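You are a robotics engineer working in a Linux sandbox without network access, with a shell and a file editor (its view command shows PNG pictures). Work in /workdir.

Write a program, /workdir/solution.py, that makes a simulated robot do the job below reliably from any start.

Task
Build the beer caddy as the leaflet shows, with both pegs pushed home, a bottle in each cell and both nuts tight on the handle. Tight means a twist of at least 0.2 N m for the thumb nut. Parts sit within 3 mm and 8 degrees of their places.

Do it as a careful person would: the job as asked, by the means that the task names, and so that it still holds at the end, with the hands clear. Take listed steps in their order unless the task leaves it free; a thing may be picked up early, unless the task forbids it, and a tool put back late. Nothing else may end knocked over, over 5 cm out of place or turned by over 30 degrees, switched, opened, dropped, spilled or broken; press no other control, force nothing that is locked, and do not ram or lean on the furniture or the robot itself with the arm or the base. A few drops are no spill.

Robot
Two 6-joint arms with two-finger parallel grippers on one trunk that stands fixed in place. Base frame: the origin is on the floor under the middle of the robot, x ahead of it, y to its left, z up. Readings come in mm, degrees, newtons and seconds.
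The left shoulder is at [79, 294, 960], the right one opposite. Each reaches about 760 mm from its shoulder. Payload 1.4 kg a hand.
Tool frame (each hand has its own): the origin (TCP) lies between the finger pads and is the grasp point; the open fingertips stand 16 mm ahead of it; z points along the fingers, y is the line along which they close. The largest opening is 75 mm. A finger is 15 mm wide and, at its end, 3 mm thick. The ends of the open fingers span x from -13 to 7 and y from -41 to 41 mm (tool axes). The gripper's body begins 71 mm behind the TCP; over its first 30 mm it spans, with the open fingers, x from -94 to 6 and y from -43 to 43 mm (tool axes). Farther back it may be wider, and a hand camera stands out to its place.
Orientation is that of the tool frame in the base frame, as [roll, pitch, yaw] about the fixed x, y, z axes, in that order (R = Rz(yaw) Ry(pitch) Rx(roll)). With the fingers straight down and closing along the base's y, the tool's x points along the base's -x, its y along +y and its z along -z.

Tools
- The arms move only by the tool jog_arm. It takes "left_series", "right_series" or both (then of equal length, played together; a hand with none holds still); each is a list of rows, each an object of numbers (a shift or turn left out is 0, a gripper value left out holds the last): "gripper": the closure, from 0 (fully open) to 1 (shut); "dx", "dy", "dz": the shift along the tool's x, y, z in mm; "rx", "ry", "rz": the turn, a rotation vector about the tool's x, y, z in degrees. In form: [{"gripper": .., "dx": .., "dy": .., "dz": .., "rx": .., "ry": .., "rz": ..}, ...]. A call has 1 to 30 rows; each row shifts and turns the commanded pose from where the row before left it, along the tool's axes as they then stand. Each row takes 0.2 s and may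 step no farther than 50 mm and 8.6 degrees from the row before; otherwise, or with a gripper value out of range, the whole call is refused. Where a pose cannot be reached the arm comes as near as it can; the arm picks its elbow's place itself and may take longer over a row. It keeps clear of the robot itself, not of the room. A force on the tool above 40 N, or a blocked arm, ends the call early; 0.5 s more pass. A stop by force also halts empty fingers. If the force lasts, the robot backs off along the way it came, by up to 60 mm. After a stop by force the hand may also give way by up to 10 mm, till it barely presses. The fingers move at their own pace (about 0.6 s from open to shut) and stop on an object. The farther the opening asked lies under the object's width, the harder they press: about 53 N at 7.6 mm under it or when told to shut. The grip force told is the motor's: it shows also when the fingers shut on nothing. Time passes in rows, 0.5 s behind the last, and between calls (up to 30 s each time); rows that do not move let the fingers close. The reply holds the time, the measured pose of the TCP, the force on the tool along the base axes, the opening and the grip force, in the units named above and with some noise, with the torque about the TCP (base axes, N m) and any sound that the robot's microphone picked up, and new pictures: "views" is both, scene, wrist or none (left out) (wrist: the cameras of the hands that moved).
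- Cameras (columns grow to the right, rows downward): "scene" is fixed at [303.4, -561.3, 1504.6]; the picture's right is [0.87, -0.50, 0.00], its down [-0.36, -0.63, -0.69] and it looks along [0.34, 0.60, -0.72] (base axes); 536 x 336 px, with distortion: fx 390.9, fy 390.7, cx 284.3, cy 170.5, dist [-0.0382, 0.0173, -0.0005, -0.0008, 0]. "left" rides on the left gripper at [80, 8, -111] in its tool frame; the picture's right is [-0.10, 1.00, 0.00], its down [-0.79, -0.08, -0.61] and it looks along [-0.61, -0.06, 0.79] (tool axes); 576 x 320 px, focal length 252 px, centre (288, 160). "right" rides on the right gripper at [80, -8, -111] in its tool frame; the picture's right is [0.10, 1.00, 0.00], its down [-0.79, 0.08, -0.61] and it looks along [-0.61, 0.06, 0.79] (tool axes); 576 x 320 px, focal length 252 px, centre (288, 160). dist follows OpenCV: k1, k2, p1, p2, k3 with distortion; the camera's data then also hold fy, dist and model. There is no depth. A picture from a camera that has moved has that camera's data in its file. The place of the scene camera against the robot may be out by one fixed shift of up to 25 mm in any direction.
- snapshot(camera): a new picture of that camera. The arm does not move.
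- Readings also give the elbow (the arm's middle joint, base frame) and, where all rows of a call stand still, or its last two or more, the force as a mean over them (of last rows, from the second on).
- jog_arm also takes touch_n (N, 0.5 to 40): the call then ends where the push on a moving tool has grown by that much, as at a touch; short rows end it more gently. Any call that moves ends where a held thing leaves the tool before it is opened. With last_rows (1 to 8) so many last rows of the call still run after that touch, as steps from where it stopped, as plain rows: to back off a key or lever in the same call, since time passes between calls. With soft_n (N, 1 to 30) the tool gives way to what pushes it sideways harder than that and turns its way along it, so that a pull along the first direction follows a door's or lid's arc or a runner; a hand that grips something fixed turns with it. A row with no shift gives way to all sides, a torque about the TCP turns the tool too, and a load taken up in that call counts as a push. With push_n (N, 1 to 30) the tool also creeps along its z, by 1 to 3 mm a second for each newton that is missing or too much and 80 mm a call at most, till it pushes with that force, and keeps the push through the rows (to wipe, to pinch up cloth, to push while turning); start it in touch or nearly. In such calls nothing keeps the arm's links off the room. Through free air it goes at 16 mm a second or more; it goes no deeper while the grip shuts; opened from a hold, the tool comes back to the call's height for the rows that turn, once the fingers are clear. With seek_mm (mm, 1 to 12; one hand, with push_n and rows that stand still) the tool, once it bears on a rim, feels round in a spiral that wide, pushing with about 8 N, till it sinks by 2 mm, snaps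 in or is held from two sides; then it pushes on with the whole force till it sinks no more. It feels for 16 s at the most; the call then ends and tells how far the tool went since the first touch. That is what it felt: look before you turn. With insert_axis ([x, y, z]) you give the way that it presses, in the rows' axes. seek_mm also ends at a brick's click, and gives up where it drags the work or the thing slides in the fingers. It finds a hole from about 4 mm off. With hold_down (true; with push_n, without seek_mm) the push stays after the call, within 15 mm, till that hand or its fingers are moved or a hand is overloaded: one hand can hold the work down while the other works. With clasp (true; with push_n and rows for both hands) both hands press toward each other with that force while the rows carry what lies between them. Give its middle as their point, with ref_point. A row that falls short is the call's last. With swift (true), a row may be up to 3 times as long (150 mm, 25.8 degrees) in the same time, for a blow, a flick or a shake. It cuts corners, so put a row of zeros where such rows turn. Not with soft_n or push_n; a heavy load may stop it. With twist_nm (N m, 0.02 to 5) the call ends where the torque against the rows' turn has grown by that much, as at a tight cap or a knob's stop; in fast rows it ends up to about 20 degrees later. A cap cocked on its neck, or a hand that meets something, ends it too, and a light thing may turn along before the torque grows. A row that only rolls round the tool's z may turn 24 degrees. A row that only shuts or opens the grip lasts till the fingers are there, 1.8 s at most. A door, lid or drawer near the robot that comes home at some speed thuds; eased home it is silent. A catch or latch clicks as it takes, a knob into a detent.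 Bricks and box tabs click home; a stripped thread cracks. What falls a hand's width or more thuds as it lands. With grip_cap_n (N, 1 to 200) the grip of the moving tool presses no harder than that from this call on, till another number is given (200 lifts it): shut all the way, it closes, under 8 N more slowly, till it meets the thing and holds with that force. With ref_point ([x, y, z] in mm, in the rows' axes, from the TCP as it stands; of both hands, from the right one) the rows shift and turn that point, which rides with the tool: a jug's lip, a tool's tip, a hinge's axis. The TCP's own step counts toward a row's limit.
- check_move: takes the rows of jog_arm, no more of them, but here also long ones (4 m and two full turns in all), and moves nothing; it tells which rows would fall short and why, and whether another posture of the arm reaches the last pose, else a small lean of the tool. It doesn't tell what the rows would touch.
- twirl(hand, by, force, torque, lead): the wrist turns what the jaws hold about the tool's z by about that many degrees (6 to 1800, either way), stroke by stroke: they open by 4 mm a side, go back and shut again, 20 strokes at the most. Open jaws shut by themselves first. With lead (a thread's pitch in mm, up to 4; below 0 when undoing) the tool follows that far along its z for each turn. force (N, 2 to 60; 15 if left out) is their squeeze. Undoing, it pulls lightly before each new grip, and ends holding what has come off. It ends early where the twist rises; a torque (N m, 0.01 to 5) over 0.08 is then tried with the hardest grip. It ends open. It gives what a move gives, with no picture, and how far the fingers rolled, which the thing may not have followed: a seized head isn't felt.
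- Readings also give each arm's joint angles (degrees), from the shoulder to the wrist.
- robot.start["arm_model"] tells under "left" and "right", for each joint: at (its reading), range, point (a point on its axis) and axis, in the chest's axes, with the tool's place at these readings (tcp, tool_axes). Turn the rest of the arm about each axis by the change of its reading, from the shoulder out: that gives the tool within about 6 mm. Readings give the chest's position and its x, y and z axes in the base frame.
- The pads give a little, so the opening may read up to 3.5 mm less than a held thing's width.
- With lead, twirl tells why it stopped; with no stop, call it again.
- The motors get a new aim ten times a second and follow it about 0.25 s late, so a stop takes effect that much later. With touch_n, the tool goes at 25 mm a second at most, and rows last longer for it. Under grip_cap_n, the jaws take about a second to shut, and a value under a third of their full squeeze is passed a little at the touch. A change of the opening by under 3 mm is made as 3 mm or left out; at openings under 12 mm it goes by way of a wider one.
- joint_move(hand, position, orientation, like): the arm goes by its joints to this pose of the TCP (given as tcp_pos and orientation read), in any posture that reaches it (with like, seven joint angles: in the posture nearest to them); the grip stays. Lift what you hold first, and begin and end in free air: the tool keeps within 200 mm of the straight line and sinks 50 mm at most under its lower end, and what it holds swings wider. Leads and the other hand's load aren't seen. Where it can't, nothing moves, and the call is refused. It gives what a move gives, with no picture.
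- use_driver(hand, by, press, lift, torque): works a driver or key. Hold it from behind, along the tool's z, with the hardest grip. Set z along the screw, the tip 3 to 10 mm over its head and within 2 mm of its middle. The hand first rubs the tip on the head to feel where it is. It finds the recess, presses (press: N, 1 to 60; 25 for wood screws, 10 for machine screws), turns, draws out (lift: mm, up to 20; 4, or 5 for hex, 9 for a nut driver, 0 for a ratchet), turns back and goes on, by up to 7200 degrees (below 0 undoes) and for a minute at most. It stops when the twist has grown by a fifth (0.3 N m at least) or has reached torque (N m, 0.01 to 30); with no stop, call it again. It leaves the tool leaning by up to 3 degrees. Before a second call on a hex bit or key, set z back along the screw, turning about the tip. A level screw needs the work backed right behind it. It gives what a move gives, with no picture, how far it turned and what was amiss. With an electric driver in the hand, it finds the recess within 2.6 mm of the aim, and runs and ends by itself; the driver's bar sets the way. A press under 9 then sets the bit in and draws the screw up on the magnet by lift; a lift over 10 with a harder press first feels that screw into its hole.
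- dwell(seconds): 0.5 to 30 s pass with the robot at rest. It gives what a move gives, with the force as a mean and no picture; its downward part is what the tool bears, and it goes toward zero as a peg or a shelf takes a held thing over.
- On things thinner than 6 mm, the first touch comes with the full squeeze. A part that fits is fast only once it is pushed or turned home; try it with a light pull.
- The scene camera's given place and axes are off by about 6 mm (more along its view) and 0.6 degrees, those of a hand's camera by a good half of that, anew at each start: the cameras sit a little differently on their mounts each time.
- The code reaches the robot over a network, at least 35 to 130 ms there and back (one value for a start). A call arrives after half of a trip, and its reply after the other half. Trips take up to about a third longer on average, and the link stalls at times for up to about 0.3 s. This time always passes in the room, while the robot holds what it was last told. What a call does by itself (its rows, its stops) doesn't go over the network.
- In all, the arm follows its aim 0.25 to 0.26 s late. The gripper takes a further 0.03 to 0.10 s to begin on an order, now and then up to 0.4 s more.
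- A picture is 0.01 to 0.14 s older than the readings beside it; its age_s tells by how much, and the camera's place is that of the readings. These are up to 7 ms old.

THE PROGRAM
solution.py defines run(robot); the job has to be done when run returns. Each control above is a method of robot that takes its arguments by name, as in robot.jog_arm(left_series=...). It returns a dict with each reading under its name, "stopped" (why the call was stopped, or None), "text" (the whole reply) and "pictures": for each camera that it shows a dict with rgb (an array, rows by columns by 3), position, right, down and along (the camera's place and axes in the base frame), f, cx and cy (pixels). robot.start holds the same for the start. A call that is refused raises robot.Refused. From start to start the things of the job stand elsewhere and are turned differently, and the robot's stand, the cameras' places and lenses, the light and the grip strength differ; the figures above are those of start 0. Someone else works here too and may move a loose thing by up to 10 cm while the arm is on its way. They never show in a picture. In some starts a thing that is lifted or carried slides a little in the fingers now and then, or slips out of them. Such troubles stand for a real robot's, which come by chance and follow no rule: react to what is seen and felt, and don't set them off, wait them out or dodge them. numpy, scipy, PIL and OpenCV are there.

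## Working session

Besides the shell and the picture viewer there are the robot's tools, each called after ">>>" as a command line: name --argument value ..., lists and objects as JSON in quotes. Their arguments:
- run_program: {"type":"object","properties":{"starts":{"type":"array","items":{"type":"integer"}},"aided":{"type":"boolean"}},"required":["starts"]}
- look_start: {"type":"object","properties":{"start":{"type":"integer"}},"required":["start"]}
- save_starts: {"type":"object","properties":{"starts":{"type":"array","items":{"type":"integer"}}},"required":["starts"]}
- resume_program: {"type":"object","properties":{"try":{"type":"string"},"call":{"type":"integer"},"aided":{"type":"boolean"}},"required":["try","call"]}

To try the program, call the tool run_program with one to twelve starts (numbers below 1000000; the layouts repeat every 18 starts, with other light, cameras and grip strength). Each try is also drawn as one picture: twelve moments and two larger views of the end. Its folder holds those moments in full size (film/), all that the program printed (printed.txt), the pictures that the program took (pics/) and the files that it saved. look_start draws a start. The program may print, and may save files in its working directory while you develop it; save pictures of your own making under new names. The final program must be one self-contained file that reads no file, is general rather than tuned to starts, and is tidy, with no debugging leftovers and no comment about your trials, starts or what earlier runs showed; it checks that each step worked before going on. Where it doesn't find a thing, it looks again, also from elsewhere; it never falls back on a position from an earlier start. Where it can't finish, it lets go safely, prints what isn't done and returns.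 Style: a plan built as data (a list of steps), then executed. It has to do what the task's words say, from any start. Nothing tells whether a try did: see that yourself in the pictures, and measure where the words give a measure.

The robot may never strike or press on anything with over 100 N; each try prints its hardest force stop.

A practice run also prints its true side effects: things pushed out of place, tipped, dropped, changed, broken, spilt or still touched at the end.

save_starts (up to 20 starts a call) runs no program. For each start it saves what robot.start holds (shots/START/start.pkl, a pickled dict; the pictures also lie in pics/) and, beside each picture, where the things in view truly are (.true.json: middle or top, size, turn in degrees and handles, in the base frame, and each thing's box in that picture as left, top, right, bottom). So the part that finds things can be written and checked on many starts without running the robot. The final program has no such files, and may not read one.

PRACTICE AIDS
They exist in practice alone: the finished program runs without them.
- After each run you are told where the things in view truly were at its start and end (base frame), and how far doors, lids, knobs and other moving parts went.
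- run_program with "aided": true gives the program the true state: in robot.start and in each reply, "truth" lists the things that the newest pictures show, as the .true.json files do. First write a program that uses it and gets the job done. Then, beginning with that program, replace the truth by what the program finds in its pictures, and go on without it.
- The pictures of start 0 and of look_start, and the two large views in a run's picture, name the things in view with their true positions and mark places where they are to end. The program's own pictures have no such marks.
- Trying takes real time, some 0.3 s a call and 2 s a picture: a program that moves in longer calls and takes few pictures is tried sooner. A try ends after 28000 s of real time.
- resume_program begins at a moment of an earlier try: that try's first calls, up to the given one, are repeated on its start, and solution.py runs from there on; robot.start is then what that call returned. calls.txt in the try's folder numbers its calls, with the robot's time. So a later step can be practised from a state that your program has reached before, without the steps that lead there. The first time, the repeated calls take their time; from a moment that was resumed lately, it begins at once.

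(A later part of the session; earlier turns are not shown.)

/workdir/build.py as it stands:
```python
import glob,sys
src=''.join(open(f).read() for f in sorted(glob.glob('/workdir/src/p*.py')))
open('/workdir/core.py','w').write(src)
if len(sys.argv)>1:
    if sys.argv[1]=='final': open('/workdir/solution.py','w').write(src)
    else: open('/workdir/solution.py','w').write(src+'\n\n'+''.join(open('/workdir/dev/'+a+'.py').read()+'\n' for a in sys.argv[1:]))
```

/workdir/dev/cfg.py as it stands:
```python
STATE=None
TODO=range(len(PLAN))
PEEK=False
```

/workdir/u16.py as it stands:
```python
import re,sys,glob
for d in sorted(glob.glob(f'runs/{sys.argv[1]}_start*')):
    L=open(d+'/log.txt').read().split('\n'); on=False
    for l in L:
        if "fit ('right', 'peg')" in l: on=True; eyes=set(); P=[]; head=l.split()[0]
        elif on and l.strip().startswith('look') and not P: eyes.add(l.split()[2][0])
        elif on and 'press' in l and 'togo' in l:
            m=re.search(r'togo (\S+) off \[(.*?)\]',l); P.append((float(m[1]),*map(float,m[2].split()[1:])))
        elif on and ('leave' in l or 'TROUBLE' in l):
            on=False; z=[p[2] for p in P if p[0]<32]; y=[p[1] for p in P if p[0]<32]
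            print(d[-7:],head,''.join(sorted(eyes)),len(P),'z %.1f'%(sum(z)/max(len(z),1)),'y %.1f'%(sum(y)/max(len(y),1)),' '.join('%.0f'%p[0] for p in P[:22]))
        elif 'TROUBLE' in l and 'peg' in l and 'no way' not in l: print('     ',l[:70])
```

```bash
cd /workdir && cat src/pb*.py src/pc*.py && cat ed.py && cat res.sh dev/e2.py dev/log.py
```

```text
# ---------------------------------------------------------------- the pegs, the nuts, and coping with mishaps

TIGHT = 0.2  # N m; a nut counts as tight once the twists read on it exceed this by as much again in all


class Builder(Fitter):
    """Adds the steps that are more than fitting one part."""

    def turn_round(self, seats):
        """Turns the caddy end for end, so that the right hand gets at the other peg's hole."""
        if self.occupant(PEG_SEAT):
            self.rename_ends()
        self.move_caddy(seats[:5], seats[5:])

    def lock(self, seats):
        """Fits the near peg and makes sure of the far one; if that has crept out, the caddy is turned round for it."""
        self.add(seats)
        far = self.occupant(FAR_PEG_SEAT)
        if not (far and self.sits(far, FAR_PEG_SEAT)):
            self.turn_round(seats)
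            raise Changed("the other peg is no longer home")

    def turn_nut(self, hand, nut, tools):
        """Leads the shut hand through the poses of a stroke, a few at a time; yields the twist (N m) each time.

        It shows both in the torque reading and in how far the soft wrist trails. The pads soon roll
        off a tight nut, so a stroke begins with single poses and ends once they have."""
        world, arms = self.world, self.arms
        down = apply(inv(tools[0]), world.pose(nut)[:3, 3]), -1.5 * UP
        for part in np.split(tools, [1, 2, 3, *range(4, len(tools) - 1, 3)])[1:]:
            if not holds("nut", world.opening[hand]):
                return
            joints = [world.joints_to(hand, tool) for tool in [*part, part[-1]]]
            try:
                arms.send({hand: arms.steer(hand, joints, [down] * len(joints))[0]})
            except Stopped:
                return
            trailing = STIFFNESS[5] * (difference(part[-1], arms.tool(hand))[1][2] - 0.6)
            log('      twist %.2f %.2f'%(trailing,arms.reply[hand + "_ft_torque"][2]),arms.force(hand),difference(part[-1], arms.tool(hand))[0],world.opening[hand])
            yield (trailing + arms.reply[hand + "_ft_torque"][2]) / 2

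    def tighten(self, seats):
        """Turns a nut down its stud, stroke by stroke, until it is tight on the handle."""
        world, arms, nut = self.world, self.arms, self.occupant(seats[0])
        stroke, opening = stroke_round(world, nut), HANDLING["nut"].width + HANDLING["nut"].play
        if stroke is None:
            self.move_caddy(seats)
            raise Changed("no hand could turn the nut")
        hand, grip, turns = stroke
        hole = world.all("handle")[0].pose @ inv(HANDLE_SEAT.pose)
        hole = min((apply(hole, seat.pose[:3, 3]) for seat in NUT_SEATS), key=lambda place: norm(place - nut.pose[:3, 3]))
        world.put(nut, self.floor, flat(*hole[:2], nut.pose[2, 3]), spread(0.3, z=1.0, tilt=0.5))
        log('stroke',hand,tilt_of(grip),turns)

        def tools(step=7.2):
            return [flat(*world.pose(nut)[:3, 3], turn) @ grip for turn in np.arange(turns[0], turns[-1] - 1, -step)]

        self.reach(hand, [backed(tools()[0], 25)] + tools(30), opening)
        surplus = 0.0
        for count in range(60):
            for mm in (15, 0)[count > 0:]:
                world.loosen(nut, [0, 0, 0.5, 0, 0, 0])
                self.look(hand, [nut])
                arms.settle(hand, backed(tools()[0], mm), 1.5, 2)
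            log('   nut',self.on_floor(nut)[:3,3],difference(tools(10)[0], arms.tool(hand))[0])
            arms.grip(hand, 0)
            for twist in self.turn_nut(hand, nut, tools()):
                surplus += max(twist - TIGHT, 0)
                if surplus > TIGHT:
                    break
            arms.grip(hand, opening)
            self.touched(0.3)
            if surplus > TIGHT:
                arms.withdraw(hand)
                if self.sits(nut, seats[0], 3.0):
                    return
                raise Changed("the nut has seized above the handle")
            reached = np.argmin([norm(difference(tool, arms.tool(hand))[1]) for tool in tools(8)])
            arms.follow(hand, [world.joints_to(hand, tool) for tool in tools(8)[reached::-1]], free=False)
        raise Trouble("the nut does not get tight")

    def recover(self, kind=None):
        """After a mishap: draws the hands back, looks afresh and sets down what is not of the kind needed next."""
        for hand in HANDS:
            self.check_grip(hand)
            self.back_out(hand)
        self.touched(2.0)
        for hand in HANDS:
            self.arms.withdraw(hand)
            self.look(hand)
            if any(floor.misses for floor in self.world.all("floor")):
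                self.rest(hand)
        self.free_hands(kind)

    def carry_out(self, step, seats):
        """Does a step, trying again after each mishap and accepting less room; tells whether it is done."""
        for attempt in range(8):
            self.world.margin = max(4.0 - attempt, 1.0)
            try:
                if attempt:
                    self.recover(seats[0].kind if attempt % 3 else None)
                step.action(self, seats)
                return True
            except Exception as trouble:  # whatever it was, the hands must not be left in the work
                print(f"{step.title}: {trouble}")
        return False

    def clear_hands(self):
        """Sets down what is still held and takes both hands away from the work."""
        for hand in HANDS:
            for action in (self.recover, functools.partial(self.rest, hand)):
                    action()


# ---------------------------------------------------------------- the plan

# A step: its title, what does it, and the seats that it serves; the action also gets the seats of the later steps.
Step = namedtuple("Step", "title action seats")
PLAN = [
    Step("slide the floor within reach of both arms", lambda builder, seats: builder.move_caddy(seats[:3], seats[3:]), []),
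    *(Step("stand an end board in the floor", Builder.add, [seat]) for seat in BOARD_SEATS),
    Step("push the first peg home", Builder.add, [PEG_SEAT]),
    Step("turn the caddy round", Builder.turn_round, []),
    Step("push the second peg home", Builder.lock, [PEG_SEAT]),
    *(Step("slide a slat into the grooves", Builder.add, [seat]) for seat in SLAT_SEATS),
    Step("stand the notched divider in its slot", Builder.add, [NOTCHED_SEAT]),
    Step("cross it with the forked divider", Builder.add, [FORKED_SEAT]),
    *(Step("put a bottle into a cell", Builder.add, [seat]) for seat in BOTTLE_SEATS),
    Step("lay the handle over the studs", Builder.add, [HANDLE_SEAT]),
    *(Step("set a nut on its stud", Builder.add, [seat]) for seat in NUT_SEATS),
    *(Step("screw a nut tight", Builder.tighten, [seat]) for seat in NUT_SEATS),
    Step("make sure that the first nut is still tight", Builder.tighten, NUT_SEATS[:1]),
]


def seats_from(number):
    return [seat for step in PLAN[number:] for seat in step.seats]


def run(robot):
    builder = Builder(robot)
    for number, step in enumerate(PLAN):
        if not builder.carry_out(step, seats_from(number)):
            print("Not done: " + "; ".join(step.title for step in PLAN[number:]))
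            break
    builder.clear_hands()
def sub(f,a,b,n=1):
    f='/workdir/'+(f if '/' in f else [x for x in __import__('glob').glob('src/%s*'%f)][0]); s=open(f).read(); assert a in s,(f,a); open(f,'w').write(s.replace(a,b,n))
def span(f,a,b,new):
    """replace from the start of a up to (not including) b"""
    f='/workdir/'+(f if '/' in f else [x for x in __import__('glob').glob('src/%s*'%f)][0]); s=open(f).read(); i=s.index(a); j=s.index(b,i+1) if b else len(s); open(f,'w').write(s[:i]+new+s[j:])
#!/bin/bash
# res.sh state.pkl|- "[todo]" [peek] [driver]
S="\"/workdir/$1\""; [ "$1" = - ] && S=None
printf 'STATE=%s\nTODO=%s\nPEEK=%s\n' "$S" "$2" "${3:-False}" > dev/cfg.py; python build.py log cfg ${4:-e2}
def run(robot):
    t=time.time()
    if STATE:
        b,n=_load(STATE,None); b.arms.robot=Proxy(robot,n); b.world.read(robot.start); b.arms.reply=robot.start
    else: b=Builder(Proxy(robot))
    try:
        for i in TODO:
            if isinstance(i,str): exec(i); continue
            if not b.carry_out(PLAN[i],seats_from(i)): print('GAVE UP at',i); break
        if i==len(PLAN)-1:
            for seat in (PEG_SEAT,FAR_PEG_SEAT):
                try: log('FINAL PEG',b.sits(b.occupant(seat),seat))
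                except Exception as e: log('FINAL PEG',repr(e))
        if i==len(PLAN)-1 or not STATE: b.clear_hands()
    except Exception as e: log(traceback.format_exc()); print('CRASH',repr(e))
    finish(b); print('real %.0f cpu %.0f'%(time.time()-t,time.process_time()))
import pickle,time,sys,os,traceback
np.set_printoptions(precision=2,suppress=True,linewidth=200)
LOGF=open('log.txt','w')
def log(*a): print(*a,file=LOGF,flush=True)
class Proxy:
    def __init__(s,r,n=0): s.r=r; s.n=n; s.start=r.start; s.Refused=r.Refused; s.t=r.start.get('time',0); s.last={}
    def __getattr__(s,k):
        f=getattr(s.r,k)
        def g(**kw):
            out=f(**kw); s.n+=1; s.t=out.get('time',s.t); s.last=out
            if out.get('stopped'): log('   STOP',s.n,out['stopped'].split(';')[0],*[(h[0],out[h+'_gripper_width'],out[h+'_finger_force'],out[h+'_tcp_pos'],out[h+'_ft_force'],out[h+'_ft_torque']) for h in HANDS if h in out['stopped']])
            for l in out['text'].split('\n'):
                if l.strip() and l.split(':')[0] not in out and k!='snapshot': log('   TEXT',s.n,l[:300])
            for key in out:
                if not re.match(r'(left|right)_|chest|time|text|taken|stopped|pictures|(left|right) joints allow',key): log('   NOTE',s.n,key,out[key])
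            return out
        return g
def _draw(w,hand,view,s=1.5):
    things,bodies=w.bodies(hand)
    E=Edges(view,w.pose(w.camera[hand]),bodies,list(range(len(things))))
    im=cv2.resize(view.rgb[:,:,::-1].copy(),None,fx=s,fy=s,interpolation=cv2.INTER_CUBIC)
    if len(E.pixel):
        E.measure(3); ch=np.arange(len(E.pixel)); wt=E.nearest(ch,ch*0.,0.9)[1]
        for p,x in zip(E.pixel,wt):
            cv2.circle(im,tuple(np.round(((p+0.5)*s-0.5)*8).astype(int)),7,(0,0,255) if x<0.3 else (0,255,0),-1,cv2.LINE_AA,3)
    return np.ascontiguousarray(im[::-1,::-1])
CALLS=[]
def _dump(o,f):
    import pickle
    class P(pickle.Pickler):
        def persistent_id(s,x):
            if isinstance(x,Shape): return ('S',[k for k,v in SHAPES.items() if v is x][0])
            if isinstance(x,Proxy): return ('R',)
            if isinstance(x,type) and globals().get(x.__name__) is x and x.__module__==Thing.__module__: return ('C',x.__name__)
    with open(f,'wb') as h: P(h).dump(o)
def _load(f,robot=None):
    class U(pickle.Unpickler):
        def persistent_load(s,p): return SHAPES[p[1]] if p[0]=='S' else robot if p[0]=='R' else globals()[p[1]]
    return U(open(f,'rb')).load()
def save(b,name=''):
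    r=b.arms.robot; b.arms.reply={k:v for k,v in b.arms.reply.items() if k!='pictures'}
    _dump((b,r.n),f's{r.n:04d}.pkl'); log(f'== state {r.n} t={r.t} {name}')
def _wrap(cls,name,show):
    f=getattr(cls,name)
    def g(s,*a,**k):
        r=(s.arms if hasattr(s,'arms') else s).robot; log(f'[{r.n} {r.t:.0f}s] {name}',show(*a,**k)); return f(s,*a,**k)
    setattr(cls,name,g)
_look=Bench.look
def look(s,hand,watched=(),view=None):
    view=view or s.arms.picture(hand); r=s.arms.robot; t=time.process_time()
    _dump((s.world,hand,view.rgb,view.f,list(watched)),f'w{r.n:04d}.pkl') if not os.path.exists(f'w{r.n:04d}.pkl') and not (len(watched) and watched[0].kind=='nut' and watched[0].seat) else 0
    sc=_look(s,hand,watched,view)
    log(f'   look {r.n} {hand} {time.process_time()-t:.1f}s',' '.join(f'{t.kind[:6]}:{a:.2f}/{o:.0f}' for t,(a,o) in sc.items() if o>4 and (a<0.6 or t in watched or t.parent in s.world.tool.values())),'| missing',*[m.members[-1][0] for m in missing(s.world)])
    cv2.imwrite(f'o{r.n:04d}.jpg',_draw(s.world,hand,view),[1,88]); return sc
Bench.look=look
_send=Arms.send
def send(s,aims,opening=None,**o):
    before=dict(s.world.joints); out=_send(s,aims,opening,**o)
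    CALLS.append(dict(n=s.robot.n,aims=aims,before=before,after=dict(s.world.joints),opening=opening,held={h:getattr(s.world.held(h),'kind',None) for h in HANDS},reply={k:v for k,v in s.reply.items() if k not in('pictures','text')}))
    return out
Arms.send=send
_follow=Arms.follow
def follow(s,hand,way,opening=None,free=True):
    _follow(s,hand,way,opening,free); CALLS[-1].update(way=list(way),free=free,hand=hand)
    d,t=difference(tool_at(hand,way[-1]),tool_at(hand,s.world.joints[hand]))
    if norm(d)>3.5 or norm(t)>1: log(f'      move {s.robot.n} {hand} rows {len(way)} err',d.round(1),t.round(1),'F',s.force(hand),'w',s.world.opening[hand])
Arms.follow=follow
_wrap(Bench,'grasp',lambda m:(m.hand,m.thing.kind,m.take.pose[:3,3].round(),round(m.cost,1)))
_wrap(Bench,'set_down',lambda m:(m.give.pose[:3,3].round(),round(yaw_of(m.give.pose))))
_wrap(Bench,'slide',lambda m:(m.give.pose[-1][:3,3].round(),round(yaw_of(m.give.pose[-1]))))
_wrap(Bench,'rest',lambda h:h)
def finish(b):
    pickle.dump(CALLS,open('calls.pkl','wb')); save(b,'end')
    for t in b.world.things:
        P=b.world.pose(t); log(t.kind,P[:3,3].round(1),round(yaw_of(P),1),round(tilt_of(P),1))
_wrap(Fitter,'fit',lambda h,t,s:(h,s.kind))
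_wrap(Fitter,'leave',lambda h,t,w:(h,t.kind))
def rel(s,thing,way):
    P=s.on_floor(thing); togo=way.togo(P); Q=way.pose(togo); d=apply(P,way.lead)-apply(Q,way.lead); t=difference(Q,P)[1]
    sd=np.sqrt(np.diag(s.world.doubt(thing,s.floor,apply(s.world.pose(thing),way.lead))))
    return f'togo {togo:.1f} off {d.round(1)} turn {t.round(1)} sd {sd.round(2)}'
_press=Fitter.press
def press(s,hand,thing,way,steps):
    out=_press(s,hand,thing,way,steps)
    log(f'      press {s.arms.robot.n} rows {len(steps)} goal {steps[-1][0]:.1f} f {norm(steps[-1][3]):.1f} ->',rel(s,thing,way).split(' sd')[0],'F',s.arms.force(hand))
    if os.environ.get('PEEK',PEEK): s.look(other(hand),[thing]); log('        seen',rel(s,thing,way))
    return out
PEEK=False
Fitter.press=press
_lead=Fitter.lead_in
def lead_in(s,hand,thing,way,eye):
    log('   lead_in',way.signs,eye,rel(s,thing,way)); return _lead(s,hand,thing,way,eye)
Fitter.lead_in=lead_in
_watch=Fitter.watch
def watch(s,hand,thing,way,*a,**k):
    log('   before watch',rel(s,thing,way)); e=_watch(s,hand,thing,way,*a,**k); log('   after watch',rel(s,thing,way)); return e
Fitter.watch=watch
_carry=Builder.carry_out
def carry_out(s,step,seats):
    i=[k for k,x in enumerate(PLAN) if x is step][0]
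    def action(b,seats):
        try: step.action(b,seats)
        except Exception as e:
            log('TROUBLE',i,repr(e),'>'.join(f.name for f in traceback.extract_tb(e.__traceback__)[1:] if f.name!='g')); save(b,'trouble %d'%i); raise
    ok=_carry(s,step._replace(action=action,title='%d'%i),seats); save(s,'step %d %s'%(i,ok)); return ok
Builder.carry_out=carry_out
_recover=Builder.recover
def recover(s,kind=None):
    log('recover',kind)
    try: _recover(s,kind)
    except Exception as e: log('TROUBLE in recover',repr(e),'>'.join(f.name for f in traceback.extract_tb(e.__traceback__)[1:] if f.name!='g')); raise
Builder.recover=recover
```

```bash
cd /workdir && sed -n '292,310p' src/p9*.py; sed -n '1,24p' src/pa*.py; cat src/p7*.py
```

```text
    def move_caddy(self, seats, later=()):
        """Brings the caddy to where the arms can serve the next seats; tells whether it had to be moved."""
        self.find("floor")
        route = route_to(self.world, self.floor, sites_for(self.world, self.floor, seats))
        if route is None:
            raise NoWay("there is no place for the caddy that the arms can reach")
        self.reserve(route[-1] if route else self.world.pose(self.floor), list(seats) + list(later))
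        for site in route:
            self.slide_to(site)
            shift, turn = difference(site, self.world.pose(self.floor))
            if norm(shift) > 30 or norm(turn) > 15:
                raise Changed("the caddy has not followed the hand")
        return bool(route)


# ---------------------------------------------------------------- leading parts into their seats

# How a part is led in. It goes corner first: lead is that corner. profile has rows of (mm still to go,
# dip of the x side, dip of the y side, yaw), from where it is let go back to where it sets out;
# gates are where it may catch on a rim; force (N) is the last push that it gets.
Course = namedtuple("Course", "lead profile gates force", defaults=[0.5])
COURSES = {
    "end board": Course((6, 40, 0), [(0, 0, 0, 0), (8, 0, 0, 0), (17, 6, 3, 0), (40, 6, 3, 0)], (20,)),
    "peg": Course((26, 0, 0), [(0, 0, 0, 0), (58, 0, 0, 0)], (38, 18), 2.0),
    "slat": Course((64.5, 4, 0), [(0, 0, 0, 0), (70, 0, 0, 0), (79, 1.5, 7, 0), (104, 1.5, 7, 0)], (84,)),
    "notched divider": Course((59.5, 3, 0), [(0, 0, 0, 0), (1, 0, 0, 0), (6, 1.2, 7, 0), (14, 1.2, 7, 0),
                                             (66, 1.2, 0, 0), (76, 1.2, 0, 16), (100, 1.2, 0, 16)], (80, 8)),
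    "forked divider": Course((0, 3, 32), [(23, 0, 5.5, 0), (69, 0, 5.5, 0), (80, 0, 5.5, 28), (100, 0, 5.5, 46)], (64, 32)),
    "bottle": Course((27, 0, 0), [(0, 0, 0, 0), (54, 0, 0, 0), (62, 3, 0, 0), (92, 3, 0, 0)], (72, 64)),
    "handle": Course((66, 0, 0), [(0, 0, 0, 0), (14, 0, 0, 0), (23, 2.5, 0, 0), (52, 2.5, 0, 0)], (32, 26)),
    "nut": Course((0, 0, 0), [(9, 0, 0, 0), (36, 0, 0, 0)], (16,)),
}
MATTERS = {"peg": [1, 1, 2.5, 1, 1, 0.5], "nut": [1, 1, 1, 0.3, 0.3, 0], "bottle": [0.6, 0.6, 0.6, 0.6, 0.6, 0]}
LEEWAY = {"peg": 2.2, "nut": 15, "bottle": 2.8}  # mm by which these may be off their places once they are let go
# How these may shift and turn in their seats, along the floor's axes.
PLAY = {"peg": [0.3, 0.3, 0.3, 8, 0.7, 0.5], "notched divider": [0.3, 0.3, 0.3, 0.3, 3, 0.3], "bottle": spread(1, tilt=0.3)}
WOBBLE = np.array([0.15, 0.15, 0.03, 0.15, 0.5, 0.1])  # of a board in its mortise, along its own axes


# ---------------------------------------------------------------- moving the arms

STIFFNESS = np.array([1.4, 1.4, 1.4, 0.175, 0.175, 0.175])  # N m for each degree that a joint trails its aim
FRICTION = np.array([0.27, 0.15, 0.1, 0.52, 0.44, 0.41])  # degrees by which it trails when it bears nothing
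BEARING = np.array([0.0, 0.077, 0.06, 0.2, 0.05, 0.02])  # further degrees for each N m that it bears
SAG = np.array([0, -0.2, 0, 0, 0, 0])  # degrees by which a joint's aim is off at rest, until that is learnt
WEIGHTS = {"bottle": 3.9, "end board": 1.4, "nut": 0.5, "slat": 0.4, "handle": 0.4,
           "notched divider": 0.3, "forked divider": 0.3, "peg": 0.05}  # N


def torques(places, axes, point, force):
    return np.cross(axes, point - places) @ force / 1000


def own_weight(tool, places, axes):
    """The torques with which the joints hold up the arm itself."""
    links = [((places[1] + places[2]) / 2, 12.8, 2), ((places[2] + places[3]) / 2, 9.8, 3),
             (places[4], 5.9, 4), (apply(tool, [-30, 0, -110]), 8.8, 6)]
    return sum(torques(places, axes, point, weight * UP) * (np.arange(6) < joints) for point, weight, joints in links)


def eased(count):
    shares = np.arange(1, count + 1) / count
    return shares ** 2 * (3 - 2 * shares)


def stretch(start, end, mm, degrees=3.0):
    """Poses from one to another, no farther apart than so many mm and degrees."""
    shift, turn = difference(start, end)
    count = int(max(norm(shift) / mm, norm(turn) / degrees)) + 1
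    return [between(start, end, share) for share in np.arange(1, count + 1) / count]


def row(before, after):
    step = inv(before) @ after
    return dict(zip(("dx", "dy", "dz", "rx", "ry", "rz"), map(float, (*step[:3, 3], *to_rotvec(step[:3, :3])))))


class Arms:
    """Turns wanted poses into rows for the robot, and keeps the world up with the readings."""

    def __init__(self, robot):
        self.robot, self.world, self.reply = robot, World(), robot.start
        self.world.read(robot.start)
        self.aim = dict(self.world.joints)
        self.sag = dict.fromkeys(HANDS, SAG)

    def tool(self, hand):
        return self.world.pose(self.world.tool[hand])

    def force(self, hand):
        return np.array(self.reply[hand + "_ft_force"])

    def commands(self, hand, aims):
        """The commanded poses from now on through these aims; a step too long for one row is split."""
        poses = [tool_at(hand, self.aim[hand])]
        for joints in aims:
            poses += stretch(poses[-1], tool_at(hand, joints), 49.5, 8.5)
        return poses

    def send(self, aims, opening=None, **options):
        """Plays each hand's list of aims, and keeps track of where the commands have got to."""
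        series = {hand: self.commands(hand, joints) for hand, joints in aims.items()}
        count = max(map(len, series.values()))
        extra = {} if opening is None else {"gripper": float(np.clip(1 - opening / 75, 0, 1))}
        for first in range(0, count - 1, 30):
            part = {hand: (poses + poses[-1:] * count)[first:min(first + 31, count)] for hand, poses in series.items()}
            self.reply = self.robot.jog_arm(
                **{hand + "_series": [row(*step) | extra for step in zip(poses, poses[1:])] for hand, poses in part.items()},
                **options)
            self.world.read(self.reply)
            self.aim |= {hand: joints_for(hand, poses[-1]) for hand, poses in part.items()}
            short = re.search(r"\(row \d+: ([^;]*); short by", self.reply["text"])
            if (reason := self.reply["stopped"]) or short:
                self.restate_aims(part)
                raise Stopped(reason.split(";")[0]) if reason else NoWay(short[1])
            if any("leant" in key for key in self.reply):
                raise Stopped("an arm leant on something")

    def restate_aims(self, stopped):
        """Commands the aims outright, since a stop has replaced them by poses that are not known closely."""
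        for hand in stopped:
            self.sag[hand] = SAG
            self.aim[hand] = self.steer(hand, [self.world.joints[hand]])[0][-1]
        for hand in HANDS:
            pose = tool_at(hand, self.aim[hand])
            orientation = Rotation.from_matrix(pose[:3, :3]).as_euler("xyz", degrees=True)
            with contextlib.suppress(self.robot.Refused):
                self.reply = self.robot.joint_move(hand=hand, position=pose[:3, 3].tolist(), orientation=orientation.tolist(),
                                                   like=list(self.reply[hand + "_joint angles"]))
        self.world.read(self.reply)

    def steer(self, hand, way, pushes=None):
        """Aims that make the joints pass through the angles of a way in spite of load and friction.

        pushes: for each of them, a point in the tool's frame and the force (N) to be exerted there.
        Also gives the way in which each joint went last."""
        aims, now, ways, held = [], self.world.joints[hand], np.zeros(6), self.world.held(hand)
        for number, joints in enumerate(way):
            moving = np.abs(joints - now) > 0.05
            ways, now = np.where(moving, np.sign(joints - now), ways), np.where(moving, joints, now)
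            tool, places, axes = chain(hand, joints)
            loads = [] if pushes is None else [pushes[number]]
            if held and self.world.opening[hand] > 2:
                loads.append((apply(held.pose, held.shape.corners.mean(0) * [1, 1, 0.8]), WEIGHTS[held.kind] * UP))
            load = sum(torques(places, axes, apply(tool, point), force) for point, force in loads)
            friction = FRICTION + BEARING * np.abs(own_weight(tool, places, axes) + load)
            aims.append(joints + self.sag[hand] + load / STIFFNESS + ways * friction)
        # An arm that rests far from its aim counts as blocked, so friction is left to bear part of a heavy load.
        eases = [joints + self.sag[hand] + load / STIFFNESS - share * np.sign(load) * friction for share in (0.3, 0.55, 0.8)]
        near = [aim for aim in aims[-1:] + eases if norm(difference(tool, tool_at(hand, aim))[0]) < 42] + eases[-1:]
        aims += near[:near[0] is not aims[-1]]
        return aims, ways

    def follow(self, hand, way, opening=None, free=True):
        """Leads the joints along a way; in free air, this also tells how they sag."""
        aims, ways = self.steer(hand, list(way) + [way[-1]])
        self.send({hand: aims}, opening)
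        if free and way[-1][2] > 42:
            self.sag[hand] = self.sag[hand] + 0.3 * np.abs(ways) * np.clip(way[-1] - self.world.joints[hand], -0.6, 0.6)

    def line(self, hand, *tools, mm=10.0, opening=None, free=True):
        """Moves the tool in straight lines through these poses, by so many mm a row."""
        corners = (self.tool(hand),) + tools
        poses = [pose for start, end in zip(corners, tools) for pose in stretch(start, end, mm, 0.3 * mm)]
        self.follow(hand, [self.world.joints_to(hand, pose) for pose in poses], opening, free)

    def settle(self, hand, tool, within=1.2, tries=3):
        """Nudges the tool until it is so near to a pose."""
        for _ in range(tries):
            shift, turn = difference(self.tool(hand), tool)
            if norm(shift) < within and norm(turn) < 0.6 * within:
                return
            self.line(hand, tool, mm=3)

    def drag(self, hand, poses, in_hand):
        """Slides what the hand grips through some poses; friction makes it lag, so the hand goes on by that much."""
        aim = poses[-1]
        self.line(hand, *(pose @ inv(in_hand) for pose in poses), mm=9, free=False)
        for _ in range(2):
            lag = difference(self.tool(hand) @ in_hand, poses[-1])[0] * [1, 1, 0]
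            aim = shifted(aim, np.clip(lag, -10, 10))
            if norm(lag) > 4 and joint_room(self.world.joints_to(hand, aim @ inv(in_hand))) > 0:
                self.line(hand, aim @ inv(in_hand), mm=4, free=False)

    def travel(self, hand, joints, opening=None):
        """Goes to these joint angles by a free way."""
        widest = max(self.world.opening[hand], opening or 0)
        corners = Room(self.world, hand, widest).way(self.world.joints[hand], joints)
        speed, way = 0.6 if self.world.held(hand) else 0.9, []
        for start, end in zip(corners, corners[1:]):
            poses = [tool_at(hand, angles) for angles in np.linspace(start, end, 9)]
            steps = [difference(a, b) for a, b in zip(poses, poses[1:])]
            rows = 8 * max(max(norm(shift) / 49, norm(turn) / 8.4) for shift, turn in steps) / speed
            way += list(start + np.outer(eased(int(1.4 * rows) + 2), end - start))
        self.follow(hand, way, opening)

    def withdraw(self, hand):
        """Draws the hand straight out from among the things."""
        way = Room(self.world, hand).way_out(self.world.joints[hand])
        if way:
            self.follow(hand, way, free=False)

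    def grip(self, hand, opening, **options):
        """Opens or shuts the fingers where the hand stands; gives the opening that they have reached."""
        self.send({hand: [self.aim[hand]] * 2}, opening, **options)
        return self.world.opening[hand]

    def picture(self, hand):
        return View(self.robot.snapshot(camera=hand)["pictures"][hand])
```

```bash
cd /workdir && cat src/p6*.py
```

```text
# ---------------------------------------------------------------- room to move, ways and viewpoints

LEVERS = np.array([8.0, 8.0, 7.0, 4.5, 3.2, 2.2])  # mm that the hand goes for a degree of each joint
ARMS_APART = 26.0  # the robot keeps this much more between its arms
TRUNK = (Shape().box((-300, 60), span(440), (0, 1100), ROBOT).box((-300, 163), span(1100), (780, 874), ROBOT)
         .box((0, 118), span(104, 300), (874, 1002), ROBOT).box((0, 118), span(104, -300), (874, 1002), ROBOT).finish())
# From the slat rack's middle: the bench; the wall, leaflet, brewing gear and hoses that border the work;
# and the space in which a bottle may stand that has not been found.
BENCH = Shape().box((-112, 600), (-1500, 225), (-60, -9), GREY).finish()
BORDER = (Shape().box((-600, 600), (225, 300), (-700, 900), GREY).box((520, 600), (-1500, 225), (0, 900), GREY)
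          .prism([(345, 0), (440, 300), (520, 300), (520, 0)], 1, -500, 90, GREY)
          .box((178, 520), (-1500, -594), (0, 135), GREY).box((215, 520), (-1500, -680), (0, 300), GREY)
          .box((-66, 118), (-1500, -656), (0, 9), GREY).prism(ring(38, 16, (-27, -656)), 2, 0, 9, GREY)
          .prism(ring(38, 16, (79, -656)), 2, 0, 9, GREY).finish())
UNSEEN = Shape().box(*WORKTOP.T, (0, 168), GREY).finish()


@functools.cache
def skin(shape, spacing):
    """Points all over a shape's surface."""
    points = [shape.corners]
    for piece in shape.solids:
        for a, b, c in piece.corners[ConvexHull(piece.corners).simplices]:
            n = int(2 * max(norm(a - b), norm(b - c), norm(c - a)) / spacing) + 1
            i, j = np.triu_indices(n + 1)
            points.append(a + np.outer(i, b - a) / n + np.outer(j - i, c - a) / n)
    points = np.vstack(points)
    first = np.unique(np.floor(points / spacing), axis=0, return_index=True)[1]
    return np.unique(np.vstack([shape.corners, points[first]]).round(1), axis=0)


def skins(bodies, spacing=11.0):
    return [apply(pose, skin(shape, spacing)) for shape, pose in bodies]


class Solids:
    """Bodies packed for quick questions about distances and lines of sight."""

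    def __init__(self, bodies):
        pieces = [(number, piece, pose) for number, (shape, pose) in enumerate(bodies)
                  for piece in shape.solids if piece.material != HOLE]
        normals = [piece.normals @ pose[:3, :3].T for _, piece, pose in pieces]
        offsets = [piece.offsets + turned @ pose[:3, 3] for (_, piece, pose), turned in zip(pieces, normals)]
        corners = [apply(pose, piece.corners) for _, piece, pose in pieces]
        self.low, self.high = np.array([c.min(0) for c in corners]), np.array([c.max(0) for c in corners])
        self.size, self.owner = len(bodies), np.array([number for number, *_ in pieces])
        self.counts = np.array([len(turned) for turned in normals])
        self.planes = np.c_[np.vstack(normals), -np.concatenate(offsets)].astype(np.float32)

    def near(self, points, reach):
        chosen = ((self.low < points.max(0) + reach) & (self.high > points.min(0) - reach)).all(1)
        counts = self.counts[chosen]
        return self.owner[chosen], self.planes[np.repeat(chosen, self.counts)], np.cumsum(counts) - counts

    def gaps(self, points, most=40.0):
        """For each body, how near the nearest of the points comes to it."""
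        owner, planes, starts = self.near(points, most)
        gaps = np.full(self.size, most)
        if len(starts):
            heights = planes[:, :3] @ points.T.astype(np.float32) + planes[:, 3:]
            np.minimum.at(gaps, owner, np.maximum.reduceat(heights, starts).min(1))
        return gaps

    def in_sight(self, eye, points):
        _, planes, starts = self.near(np.vstack([points, eye]), 0)
        if not len(starts):
            return np.ones(len(points), bool)
        rate = planes[:, :3] @ (points - eye - 2 * unit(points - eye)).T.astype(np.float32)
        cross = -(planes[:, :3] @ eye + planes[:, 3])[:, None] / np.where(np.abs(rate) < 1e-6, 1e-6, rate)
        entry = np.maximum.reduceat(np.where(rate < 0, cross, 0), starts)
        leave = np.minimum.reduceat(np.where(rate >= 0, cross, 1), starts)
        return ~(np.maximum(entry, 0) < np.minimum(leave, 1)).any(0)


class Room:
    """The space that one arm has among all that it must not touch.

    loaded: with what the hand carries; others: the joint angles to reckon with for the other arm."""

    def __init__(self, world, hand, opening=None, ignore=(), extra=(), loaded=True, others=None):
        self.world, self.hand, held = world, hand, world.held(hand)
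        self.load = [(held.shape, held.pose)] if held and loaded else []
        self.gripper = gripper_bodies(hand, world.opening[hand] if opening is None else opening)
        self.parts = skins(self.gripper + self.load)
        self.things = [thing for thing in world.things if thing is not held and thing not in ignore]
        self.bodies = [(thing.shape, world.pose(thing)) for thing in self.things] + list(extra)
        arm = [body for joints in ([world.joints[other(hand)]] if others is None else others)
               for body in world.arm_bodies(other(hand), joints, world.opening[other(hand)])]
        self.other_arm = slice(len(self.bodies), len(self.bodies) + len(arm))
        self.bodies += arm
        if world.bench is not None:
            self.bodies += [(BORDER, world.bench), (BENCH, world.bench)]
        unseen = [(UNSEEN, world.bench)] * (sum(bottle.found_from is None for bottle in world.all("bottle")) < 4)
        if world.bench is None:
            unseen = [(UNSEEN, raised(AHEAD, 75))]
        self.solids, self.trunk = Solids(self.bodies + unseen), Solids([(TRUNK, frame())])
        self.overlooked = None

    def overlook(self, thing):
        """Until further notice, this thing is the one to be touched."""
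        self.overlooked = self.things.index(thing) if thing in self.things else None

    def gaps(self, joints):
        tool = self.world.tool_for(self.hand, joints)
        _, places, axes = chain(self.hand, joints + self.world.offsets[self.hand])
        wrist = apply(link_frame(places[3], places[4], axes[1]), skin(SHAPES["wrist"], 16.0))
        links = np.vstack([np.linspace(places[2], places[3], 7), places[4], (places[3] + places[4]) / 2])
        most = 40.0 + ARMS_APART * (self.other_arm.stop > self.other_arm.start)
        gaps = [self.solids.gaps(apply(tool, points), most) for points in self.parts]
        gaps = np.min(gaps + [self.solids.gaps(links, most + 42) - 42, self.solids.gaps(wrist, most + 6) - 6], axis=0)
        gaps[self.other_arm] -= ARMS_APART
        if self.overlooked is not None:
            gaps[self.overlooked] = gaps.max()
        as_read = apply(tool_at(self.hand, joints), np.vstack(self.parts[2:4]))  # the robot guards its body by the readings
        return np.append(gaps, min(self.trunk.gaps(as_read)[0] + 2, self.trunk.gaps(links, 85.0)[0] - 45))

    def clearance(self, joints):
        return float(self.gaps(joints).min())

    def judge(self, tools, margin=None):
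        """The cost of having the tool at these poses, and the loose things that are in its way."""
        margin = margin or self.world.margin
        joints = [self.world.joints_to(self.hand, tool) for tool in tools]
        spare = min(map(joint_room, joints))
        if spare < margin - 1.5:
            return np.inf, []
        gaps = np.min([self.gaps(angles) for angles in joints], axis=0)
        loose = [n for n, thing in enumerate(self.things) if is_loose(thing) and gaps[n] < margin + 3]
        free = np.delete(gaps, loose).min()
        cost = 4 / (min(spare, 20) + 1) + 6 / min(free, 20) + 3 * len(loose) if free >= margin else np.inf
        return cost, [self.things[n] for n in loose]

    def way_out(self, joints, enough=24.0):
        """Joint angles along the straight line that best leads the hand out of a tight place."""
        tool, now = self.world.tool_for(self.hand, joints), self.gaps(joints)
        best, back = (min(now.min(), enough), []), -tool[:3, 2]
        for direction in unit(np.vstack([back, UP, back + UP, back + UP + lift(ring(1.5, 8), 2, 0)])):
            way = []
            while len(way) < 15 and best[0] < enough - len(way) / 5:
                way = way + [self.world.joints_to(self.hand, shifted(tool, 10 * (len(way) + 1) * direction))]
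                gaps = self.gaps(way[-1])
                if joint_room(way[-1]) < min(joint_room(joints), 0) or (gaps < np.minimum(now, 7) - 1.5).any():
                    break
                best = max(best, (min(gaps.min(), enough) - len(way) / 5, way), key=lambda entry: entry[0])
        return best[1]

    def way(self, start, goal):
        """Joint angles that lead from start to goal by straight stretches, as clear of everything as can be."""
        if joint_room(goal) < -1.5:
            raise NoWay(f"the {self.hand} arm does not reach so far")
        out, back = [start] + self.way_out(start, 18), [goal] + self.way_out(goal, 18)
        way = self.search(start, goal, 22.0, 0)
        for margin in (22.0, 10.0):
            middle = None if way else self.search(out[-1], back[-1], margin, 400)
            way = out[:-1] + middle + back[-2::-1] if middle else way
        if not way:
            raise NoWay(f"the {self.hand} arm has no free way")
        return way

    def search(self, start, goal, margin, turns):
        ends = [(end, self.gaps(end) - 1.5) for end in (start, goal)]

        def tilt(joints):
            return tilt_of(self.world.tool_for(self.hand, joints) @ self.load[0][1]) if self.load else 0

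        def reach(a, b):
            """How far along the stretch from a to b the arm is free."""
            length, share = max(norm((b - a) * LEVERS), 1e-6), 0.0
            while share < 1:
                joints = a + share * (b - a)
                need = np.min([gaps + margin / 150 * norm((joints - end) * LEVERS) for end, gaps in ends], axis=0)
                spare = (self.gaps(joints) - np.minimum(need, margin)).min()
                if spare < 0 or tilt(joints) > most_tilt:
                    return max(share - 20 / length, 0.0)
                share += (spare + 6) / length
            return 1.0

        most_tilt = max(tilt(start), tilt(goal)) + 25
        if reach(start, goal) == 1:
            return [start, goal]
        trees, random = ([[start]], [[goal]]), self.world.random
        for turn in range(turns):
            aim = self.detour(start, goal, turn)
            branches = []
            for tree in trees[::1 if turn % 2 else -1]:
                branch = min(tree, key=lambda way: norm((way[-1] - aim) * LEVERS))
                share = reach(branch[-1], aim)
                aim = branch[-1] + share * (aim - branch[-1])
                branches.append(branch + [aim])
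                if share > 0:
                    tree.append(branches[-1])
            if share == 1:
                first, second = branches[::1 if turn % 2 else -1]
                return shortened(first + second[-2::-1], reach, random)
        return None

    def detour(self, start, goal, turn):
        """Joint angles to try a way through: mostly higher than the straight stretch, wider each turn."""
        random = self.world.random
        tool = between(tool_at(self.hand, start), tool_at(self.hand, goal), np.clip(random.uniform(-0.3, 1.3), 0, 1))
        size = random.uniform(0.2, 1) * min(1 + turn / 60, 3)
        shift = size * (random.normal(size=3) * 45 + 70 * UP)
        tool = frame(tool[:3, 3] + shift, from_rotvec(size * random.normal(size=3) * [5, 5, 12]) @ tool[:3, :3])
        return np.clip(joints_for(self.hand, tool), JOINT_LOW + [3, 3, 26, 3, 8, 3], JOINT_HIGH - [3, 3, 3, 3, 8, 3])


def shortened(way, reach, random):
    for _ in range(4):
        corners = [way[0]]
        for here, after in zip(way[1:], way[2:]):
            corners += [here] * bool(reach(corners[-1], after) < 1)
        way = corners + way[-1:]
        if len(way) <= 3:
            break
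        i = random.integers(len(way) - 3)
        middle = (way[i + 1] + way[i + 2]) / 2
        if reach(way[i], middle) == 1 and reach(middle, way[i + 3]) == 1:
            way[i + 1:i + 3] = [middle]
    return way


class Outlook:
    """Chooses from where a hand's camera is to look."""

    def __init__(self, world, hand, **room):
        self.world, self.hand, self.room = world, hand, Room(world, hand, **room)
        self.mount, self.solids = world.camera[hand].pose, Solids(Room(world, hand).bodies + [(TRUNK, frame())])
        self.screen = Solids([(shape, inv(self.mount) @ pose) for shape, pose in self.room.gripper[:3] + self.room.load])

    def shown(self, camera, points):
        local = apply(inv(camera), points)
        shown = (np.abs(local[:, :2]) < local[:, 2:] * [1.05, 0.57]).all(1) & (local[:, 2] > 50)
        shown[shown] = self.screen.in_sight(np.zeros(3), local[shown])
        shown[shown] = self.solids.in_sight(camera[:3, 3], points[shown])
        return shown

    def telling(self, camera, thing, point):
        """The information that a picture would give on a thing's shift and turn at a point."""
        pose = self.world.pose(thing)
        places, tangents, labels = thing.shape.edge_points(apply(inv(pose), camera[:3, 3]))
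        places, tangents = apply(pose, places), tangents @ pose[:3, :3].T
        shown = self.shown(camera, places)
        rays, labels = places[shown] - camera[:3, 3], labels[shown]
        pull = np.cross(unit(rays), tangents[shown]) * 252 / (rays @ camera[:3, 2:3])
        effect = np.c_[pull, np.radians(np.cross(places[shown] - point, pull))]
        weight = thing.shape.spacing / 10 / (0.12 + 0.015 * np.bincount(labels, minlength=1)[labels])
        return (effect.T * weight) @ effect + np.eye(6) * 1e-3

    def choose(self, point, cost, farthest=420):
        """Joint angles from which the camera faces a point, in the order of their cost."""
        world, random, found = self.world, self.world.random, []

        def judge(sight):
            azimuth, elevation, distance, across, down, roll = sight
            line = rot("z", azimuth) @ rot("y", elevation)
            turn = line @ rot("y", 90) @ rot("z", 90 + roll) @ rot("y", across) @ rot("x", down)
            camera = frame(point - distance * line[:, 0], turn)
            joints = world.joints_to(self.hand, camera @ inv(self.mount))
            if joint_room(joints) > 4 and distance > 110 and self.room.clearance(joints) > 24:
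                way = norm((joints - world.joints[self.hand]) * LEVERS)
                found.append((cost(camera) + way / 4000, tuple(sight), joints))

        for _ in range(4000):
            if len(found) < 50:
                judge(random.uniform([-120, 5, 130, -38, -22, -40], [120, 85, farthest, 38, 22, 40]))
        for _ in range(70 * bool(found)):
            best = sorted(found, key=lambda entry: entry[0])[random.integers(min(3, len(found)))]
            judge(best[1] + random.normal(size=6) * [8, 6, 20, 8, 6, 10])
        return [joints for *_, joints in sorted(found, key=lambda entry: entry[0])]

    def on_pair(self, thing, bases, point, weights):
        """Views that tell most on how a thing's point stands to the others; weights tell what matters."""
        known = np.linalg.inv(self.world.doubt(thing, bases[0], point) + np.eye(6) * 1e-4)

        def cost(camera):
            noise = np.linalg.inv(self.telling(camera, thing, point))
            noise += np.linalg.inv(sum(self.telling(camera, base, point) for base in bases))
            ray = point - camera[:3, 3]
            noise[:3, :3] += (ray @ ray * np.eye(3) + 30 * np.outer(ray, ray)) * 0.0005 ** 2
            return np.log(np.diag(np.linalg.inv(known + np.linalg.inv(noise))) @ np.square(weights)) / 2

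        return self.choose(point, cost)

    def on_points(self, points, weights):
        """Views that show most of some points, and from near."""
        def cost(camera):
            nearness = np.minimum(330 / np.linalg.norm(points - camera[:3, 3], axis=1), 1) ** 2
            return -np.log((weights * nearness) @ self.shown(camera, points) + 1e-3)

        return self.choose(points[self.world.random.choice(len(points), p=weights / weights.sum())], cost)
```

```bash
cd /workdir && python u16.py 040 2>&1 | cut -c1-220 | head -40; grep -n "peg" src/p2*.py src/p5*.py | cut -c1-200; cat lg.sh
```

```text
start19 [200 lr 5 z -0.3 y -0.5 35 24 13 -0 -1
start19 [325 lr 9 z 1.1 y 0.4 37 36 36 37 30 23 12 0 -0
      TROUBLE 5 Changed('the peg is not seen at its place') lock>add>sits
start19 [441 lr 1 z -0.3 y 1.2 -3
      TROUBLE 5 Changed('the peg sits badly') lock>add
start19 [489 lr 1 z 2.2 y -0.2 -5
      TROUBLE 5 Changed('the other peg is no longer home') lock
start19 [572 lr 5 z 1.0 y -0.1 8 3 2 1 1
      TROUBLE 5 Changed('the other peg is no longer home') lock
      TROUBLE 5 Changed('the peg is not seen at its place') lock>add>sits
start19 [675 lr 2 z -0.1 y 0.3 -0 -2
      TROUBLE 5 Changed('the peg sits badly') lock>add
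start19 [723 lr 1 z 1.1 y -0.3 -2
      TROUBLE 5 Changed('the peg sits badly') lock>add
      TROUBLE 3 Changed('the peg is not where it was') add>fetch>take>grasp>
start20 [135 lr 5 z 0.4 y -1.1 36 28 12 -0 -0
      TROUBLE 5 Changed('the peg is not where it was') lock>add>fetch>park>t
start20 [329 lr 11 z 0.4 y 0.5 38 37 30 20 12 3 2 2 1 -4 -1
      TROUBLE 5 Changed('the peg is not seen at its place') lock>sits
start22 [124 lr 13 z -0.8 y 1.2 38 38 38 34 24 16 4 4 4 4 3 1 1
start22 [297 lr 8 z -1.8 y 0.4 36 27 21 20 19 18 15 16
      TROUBLE in recover NoWay("the right hand can't bring the peg to its pl
      TROUBLE in recover NoWay("the right hand can't bring the peg to its pl
      TROUBLE in recover NoWay("the right hand can't bring the peg to its pl
      TROUBLE in recover NoWay("the right hand can't bring the peg to its pl
      TROUBLE in recover NoWay("the right hand can't bring the peg to its pl
      TROUBLE in recover NoWay("the right hand can't bring the peg to its pl
      TROUBLE in recover NoWay("the right hand can't bring the peg to its pl
      TROUBLE in recover NoWay("the right hand can't bring the peg to its pl
      TROUBLE in recover NoWay("the right hand can't bring the peg to its pl
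      TROUBLE 3 Changed('the peg is not where it was') add>fetch>park>take>g
      TROUBLE 3 Changed('the peg is not where it was') add>fetch>park>take>g
start23 [269 lr 5 z 1.2 y -0.8 32 24 12 -1 -2
start23 [394 lr 6 z 0.9 y 0.4 37 31 21 12 -0 -1
      TROUBLE 5 Changed('the peg is not seen at its place') lock>sits
      TROUBLE 5 Changed('the other peg is no longer home') lock
start23 [513 lr 6 z 0.7 y -0.8 8 4 2 2 -1 -1
      TROUBLE 5 Changed('the peg is not seen at its place') lock>sits
      TROUBLE 5 Changed('the other peg is no longer home') lock
start23 [646 lr 5 z 0.4 y -0.1 33 22 12 -2 -2
src/p2_shapes.py:183:    "peg": Shape(3).box((-30, -8), span(18), span(18), BROWN).turned(
src/p5_finding.py:17:    Sought(BROWN, 2, range(0, 360, 15), [("peg", 0, 0, 9, 0)]),
#!/bin/bash
# lg.sh run [from-pattern]
sed -n "/${2:-.}/,/== state .* end/p" runs/$1/log.txt | grep -vE "^\s+(\^|~|File|self\.|return|raise|corners|\(b\.add|r=\(s\.arms)|^$|Traceback|During handling|stops so far" | sed -E 's/np\.float64//g; s/array//g; s/ \| missing$//; s/ +/ /g' | cut -c1-${W:-170}
```

```bash
cd /workdir && grep -E "^TROUBLE|STOP|^== state|sits peg" runs/040_start19/log.txt | cut -c1-170 | head -70
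```

```text
== state 56 t=122.1 step 0 True
== state 87 t=176.9 step 1 True
== state 117 t=220.7 step 2 True
   sits peg [ 0.69  4.2   0.76 24.34] [0.42 0.01 0.09] [ 2.05 -0.54  0.44]
== state 226 t=437.4 step 3 True
== state 273 t=545.7 step 4 True
   sits peg [ 0.77  5.27  0.71 31.77] [ 0.31 -0.03  0.19] [-0.03 -0.41  0.18]
   sits peg [0.27 8.84 0.   0.  ] [-0.15  0.05  0.1 ] [-1.88  0.32  0.47]
   sits peg [ 0.43 22.76  0.27 30.46] [1.1 0.  0. ] [0. 0. 0.]
   sits peg [ 0.54 24.53  0.51 30.05] [ 6.82  0.19 -0.73] [9.65 1.88 0.99]
TROUBLE 5 Changed('the nut is not where it was') lock>turn_round>move_caddy>slide_to>park>take>grasp>confirm
== state 389 t=795.0 trouble 5
   sits peg [0 0 0 0] [-6.83 -0.28 -0.72] [-0.2  -0.03  0.13]
   sits peg [ 0.22 33.63  0.56 24.43] [-6.42  0.08  0.05] [-1.06 -0.39 -0.08]
   sits peg [ 0.35 39.    0.59 35.35] [-6.62  0.02 -0.07] [-2.8  -0.67 -0.39]
TROUBLE 5 Changed('the peg is not seen at its place') lock>add>sits
== state 403 t=816.2 trouble 5
   sits peg [ 0.35 39.17  0.79 34.49] [-6.81 -0.11 -0.41] [-17.81  -1.65  -0.54]
   sits peg [ 0.26 28.34  0.3  24.95] [-1.1  0.   0. ] [0. 0. 0.]
   sits peg [ 0.49 21.68  0.32 45.64] [-7.45 -0.02 -0.02] [ 4.03 -0.48  0.17]
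   sits peg [ 0.5  13.92  0.7  33.82] [-2.04  0.21 -0.96] [ 0.71 -1.15 -0.18]
   sits peg [ 0.77 17.12  0.7  29.78] [-4.67  0.05 -0.47] [-0.82 -1.04 -0.69]
   sits peg [ 0.69 21.5   0.61 19.01] [-4.76  0.   -0.42] [-2.61 -0.93 -0.25]
TROUBLE 5 Changed('the peg sits badly') lock>add
== state 465 t=961.5 trouble 5
   sits peg [ 0.71 21.3   0.58 19.35] [-4.61 -0.2  -0.87] [-3.16 -0.71 -0.15]
   sits peg [ 0.56 29.84  0.6  24.41] [-5.02  0.22 -0.25] [-0.45 -1.05 -0.35]
   sits peg [ 0.58 27.06  0.63 34.62] [-4.48  0.31 -0.44] [ 0.55 -1.54 -0.32]
   sits peg [ 0.78 17.13  0.76 31.9 ] [-0.27 -0.17 -0.29] [-0.26 -0.2   0.33]
   sits peg [0 0 0 0] [-0.31  0.02  0.3 ] [-0.18  0.63  0.07]
   sits peg [ 0.27 28.33  0.27 25.34] [1.1 0.  0. ] [0. 0. 0.]
   sits peg [ 0.55 37.49  0.68 37.57] [ 9.28 -0.73 -0.88] [-11.5    2.01  -0.28]
TROUBLE 5 Changed('the other peg is no longer home') lock
== state 549 t=1131.6 trouble 5
   sits peg [0 0 0 0] [-9.31  0.71 -0.86] [-0.01  0.01  0.02]
   sits peg [ 0.    0.    0.23 29.37] [-1.1  0.   0. ] [0. 0. 0.]
   sits peg [ 0.64 21.8   0.63 43.01] [-13.57  -0.83  -0.47] [ 8.6  -0.79  0.62]
   sits peg [ 0.73 14.43  0.65 26.85] [-1.18 -0.09 -0.56] [ 0.23 -1.1   0.27]
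   sits peg [0.14 3.72 0.   0.  ] [ 0.33  0.17 -0.41] [0.33 0.15 0.5 ]
   sits peg [ 0.29 22.25  0.    0.  ] [1.1 0.  0. ] [0. 0. 0.]
   sits peg [ 0.45 32.15  0.56 26.79] [ 6.52  0.   -0.11] [10.03 -0.11 -0.1 ]
TROUBLE 5 Changed('the other peg is no longer home') lock
== state 637 t=1317.6 trouble 5
   sits peg [0.   0.   0.66 7.89] [-7.83  0.47 -0.71] [-8.99 -1.25 -0.27]
   sits peg [ 0.42 28.98  0.49 14.93] [-0.08  0.15 -0.05] [-15.04  -0.09  -0.23]
   sits peg [ 0.73 26.66  0.29 37.15] [-7.92  0.24 -0.56] [ 6.42 -1.32 -0.45]
TROUBLE 5 Changed('the peg is not seen at its place') lock>add>sits
== state 649 t=1345.8 trouble 5
   sits peg [ 0.76 25.77  0.41 36.76] [-8.08  0.07 -0.51] [ 6.18 -1.79 -0.57]
   sits peg [ 0.72 30.27  0.28 39.84] [-7.8   0.18 -0.31] [10.35 -1.62 -0.61]
   sits peg [ 0.7  24.27  0.41 36.57] [-7.5   0.16 -0.51] [-1.53 -1.05 -0.3 ]
   sits peg [ 0.71 18.06  0.73 29.64] [-2.95 -0.08 -0.38] [-1.68 -0.82  0.52]
   sits peg [ 0.67 20.16  0.6  22.92] [-3.09 -0.26 -0.34] [-1.12 -0.41  0.49]
   sits peg [ 0.67 25.52  0.62 17.56] [-3.38 -0.18 -0.42] [-0.78 -0.88  0.12]
TROUBLE 5 Changed('the peg sits badly') lock>add
== state 700 t=1437.4 trouble 5
   sits peg [ 0.67 25.56  0.64 18.63] [-3.47 -0.28 -0.54] [-0.73 -0.64  0.03]
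   sits peg [ 0.69 21.31  0.64 36.31] [-3.61 -0.27 -0.54] [-1.27 -0.89  0.35]
   sits peg [ 0.67 31.51  0.64 31.47] [-3.44 -0.25 -0.46] [-0.92 -1.06  0.15]
   sits peg [ 0.73 13.53  0.74 23.18] [-2.44 -0.2  -0.4 ] [-0.04 -0.1   0.98]
   sits peg [ 0.65 14.61  0.6  32.23] [-3.09 -0.31 -0.37] [-0.55 -1.61  0.25]
   sits peg [ 0.73 13.56  0.58 28.79] [-3.11 -0.37 -0.31] [-1.49 -1.33  0.27]
TROUBLE 5 Changed('the peg sits badly') lock>add
== state 747 t=1520.6 trouble 5
== state 747 t=1520.6 step 5 False
== state 757 t=1533.2 end
```

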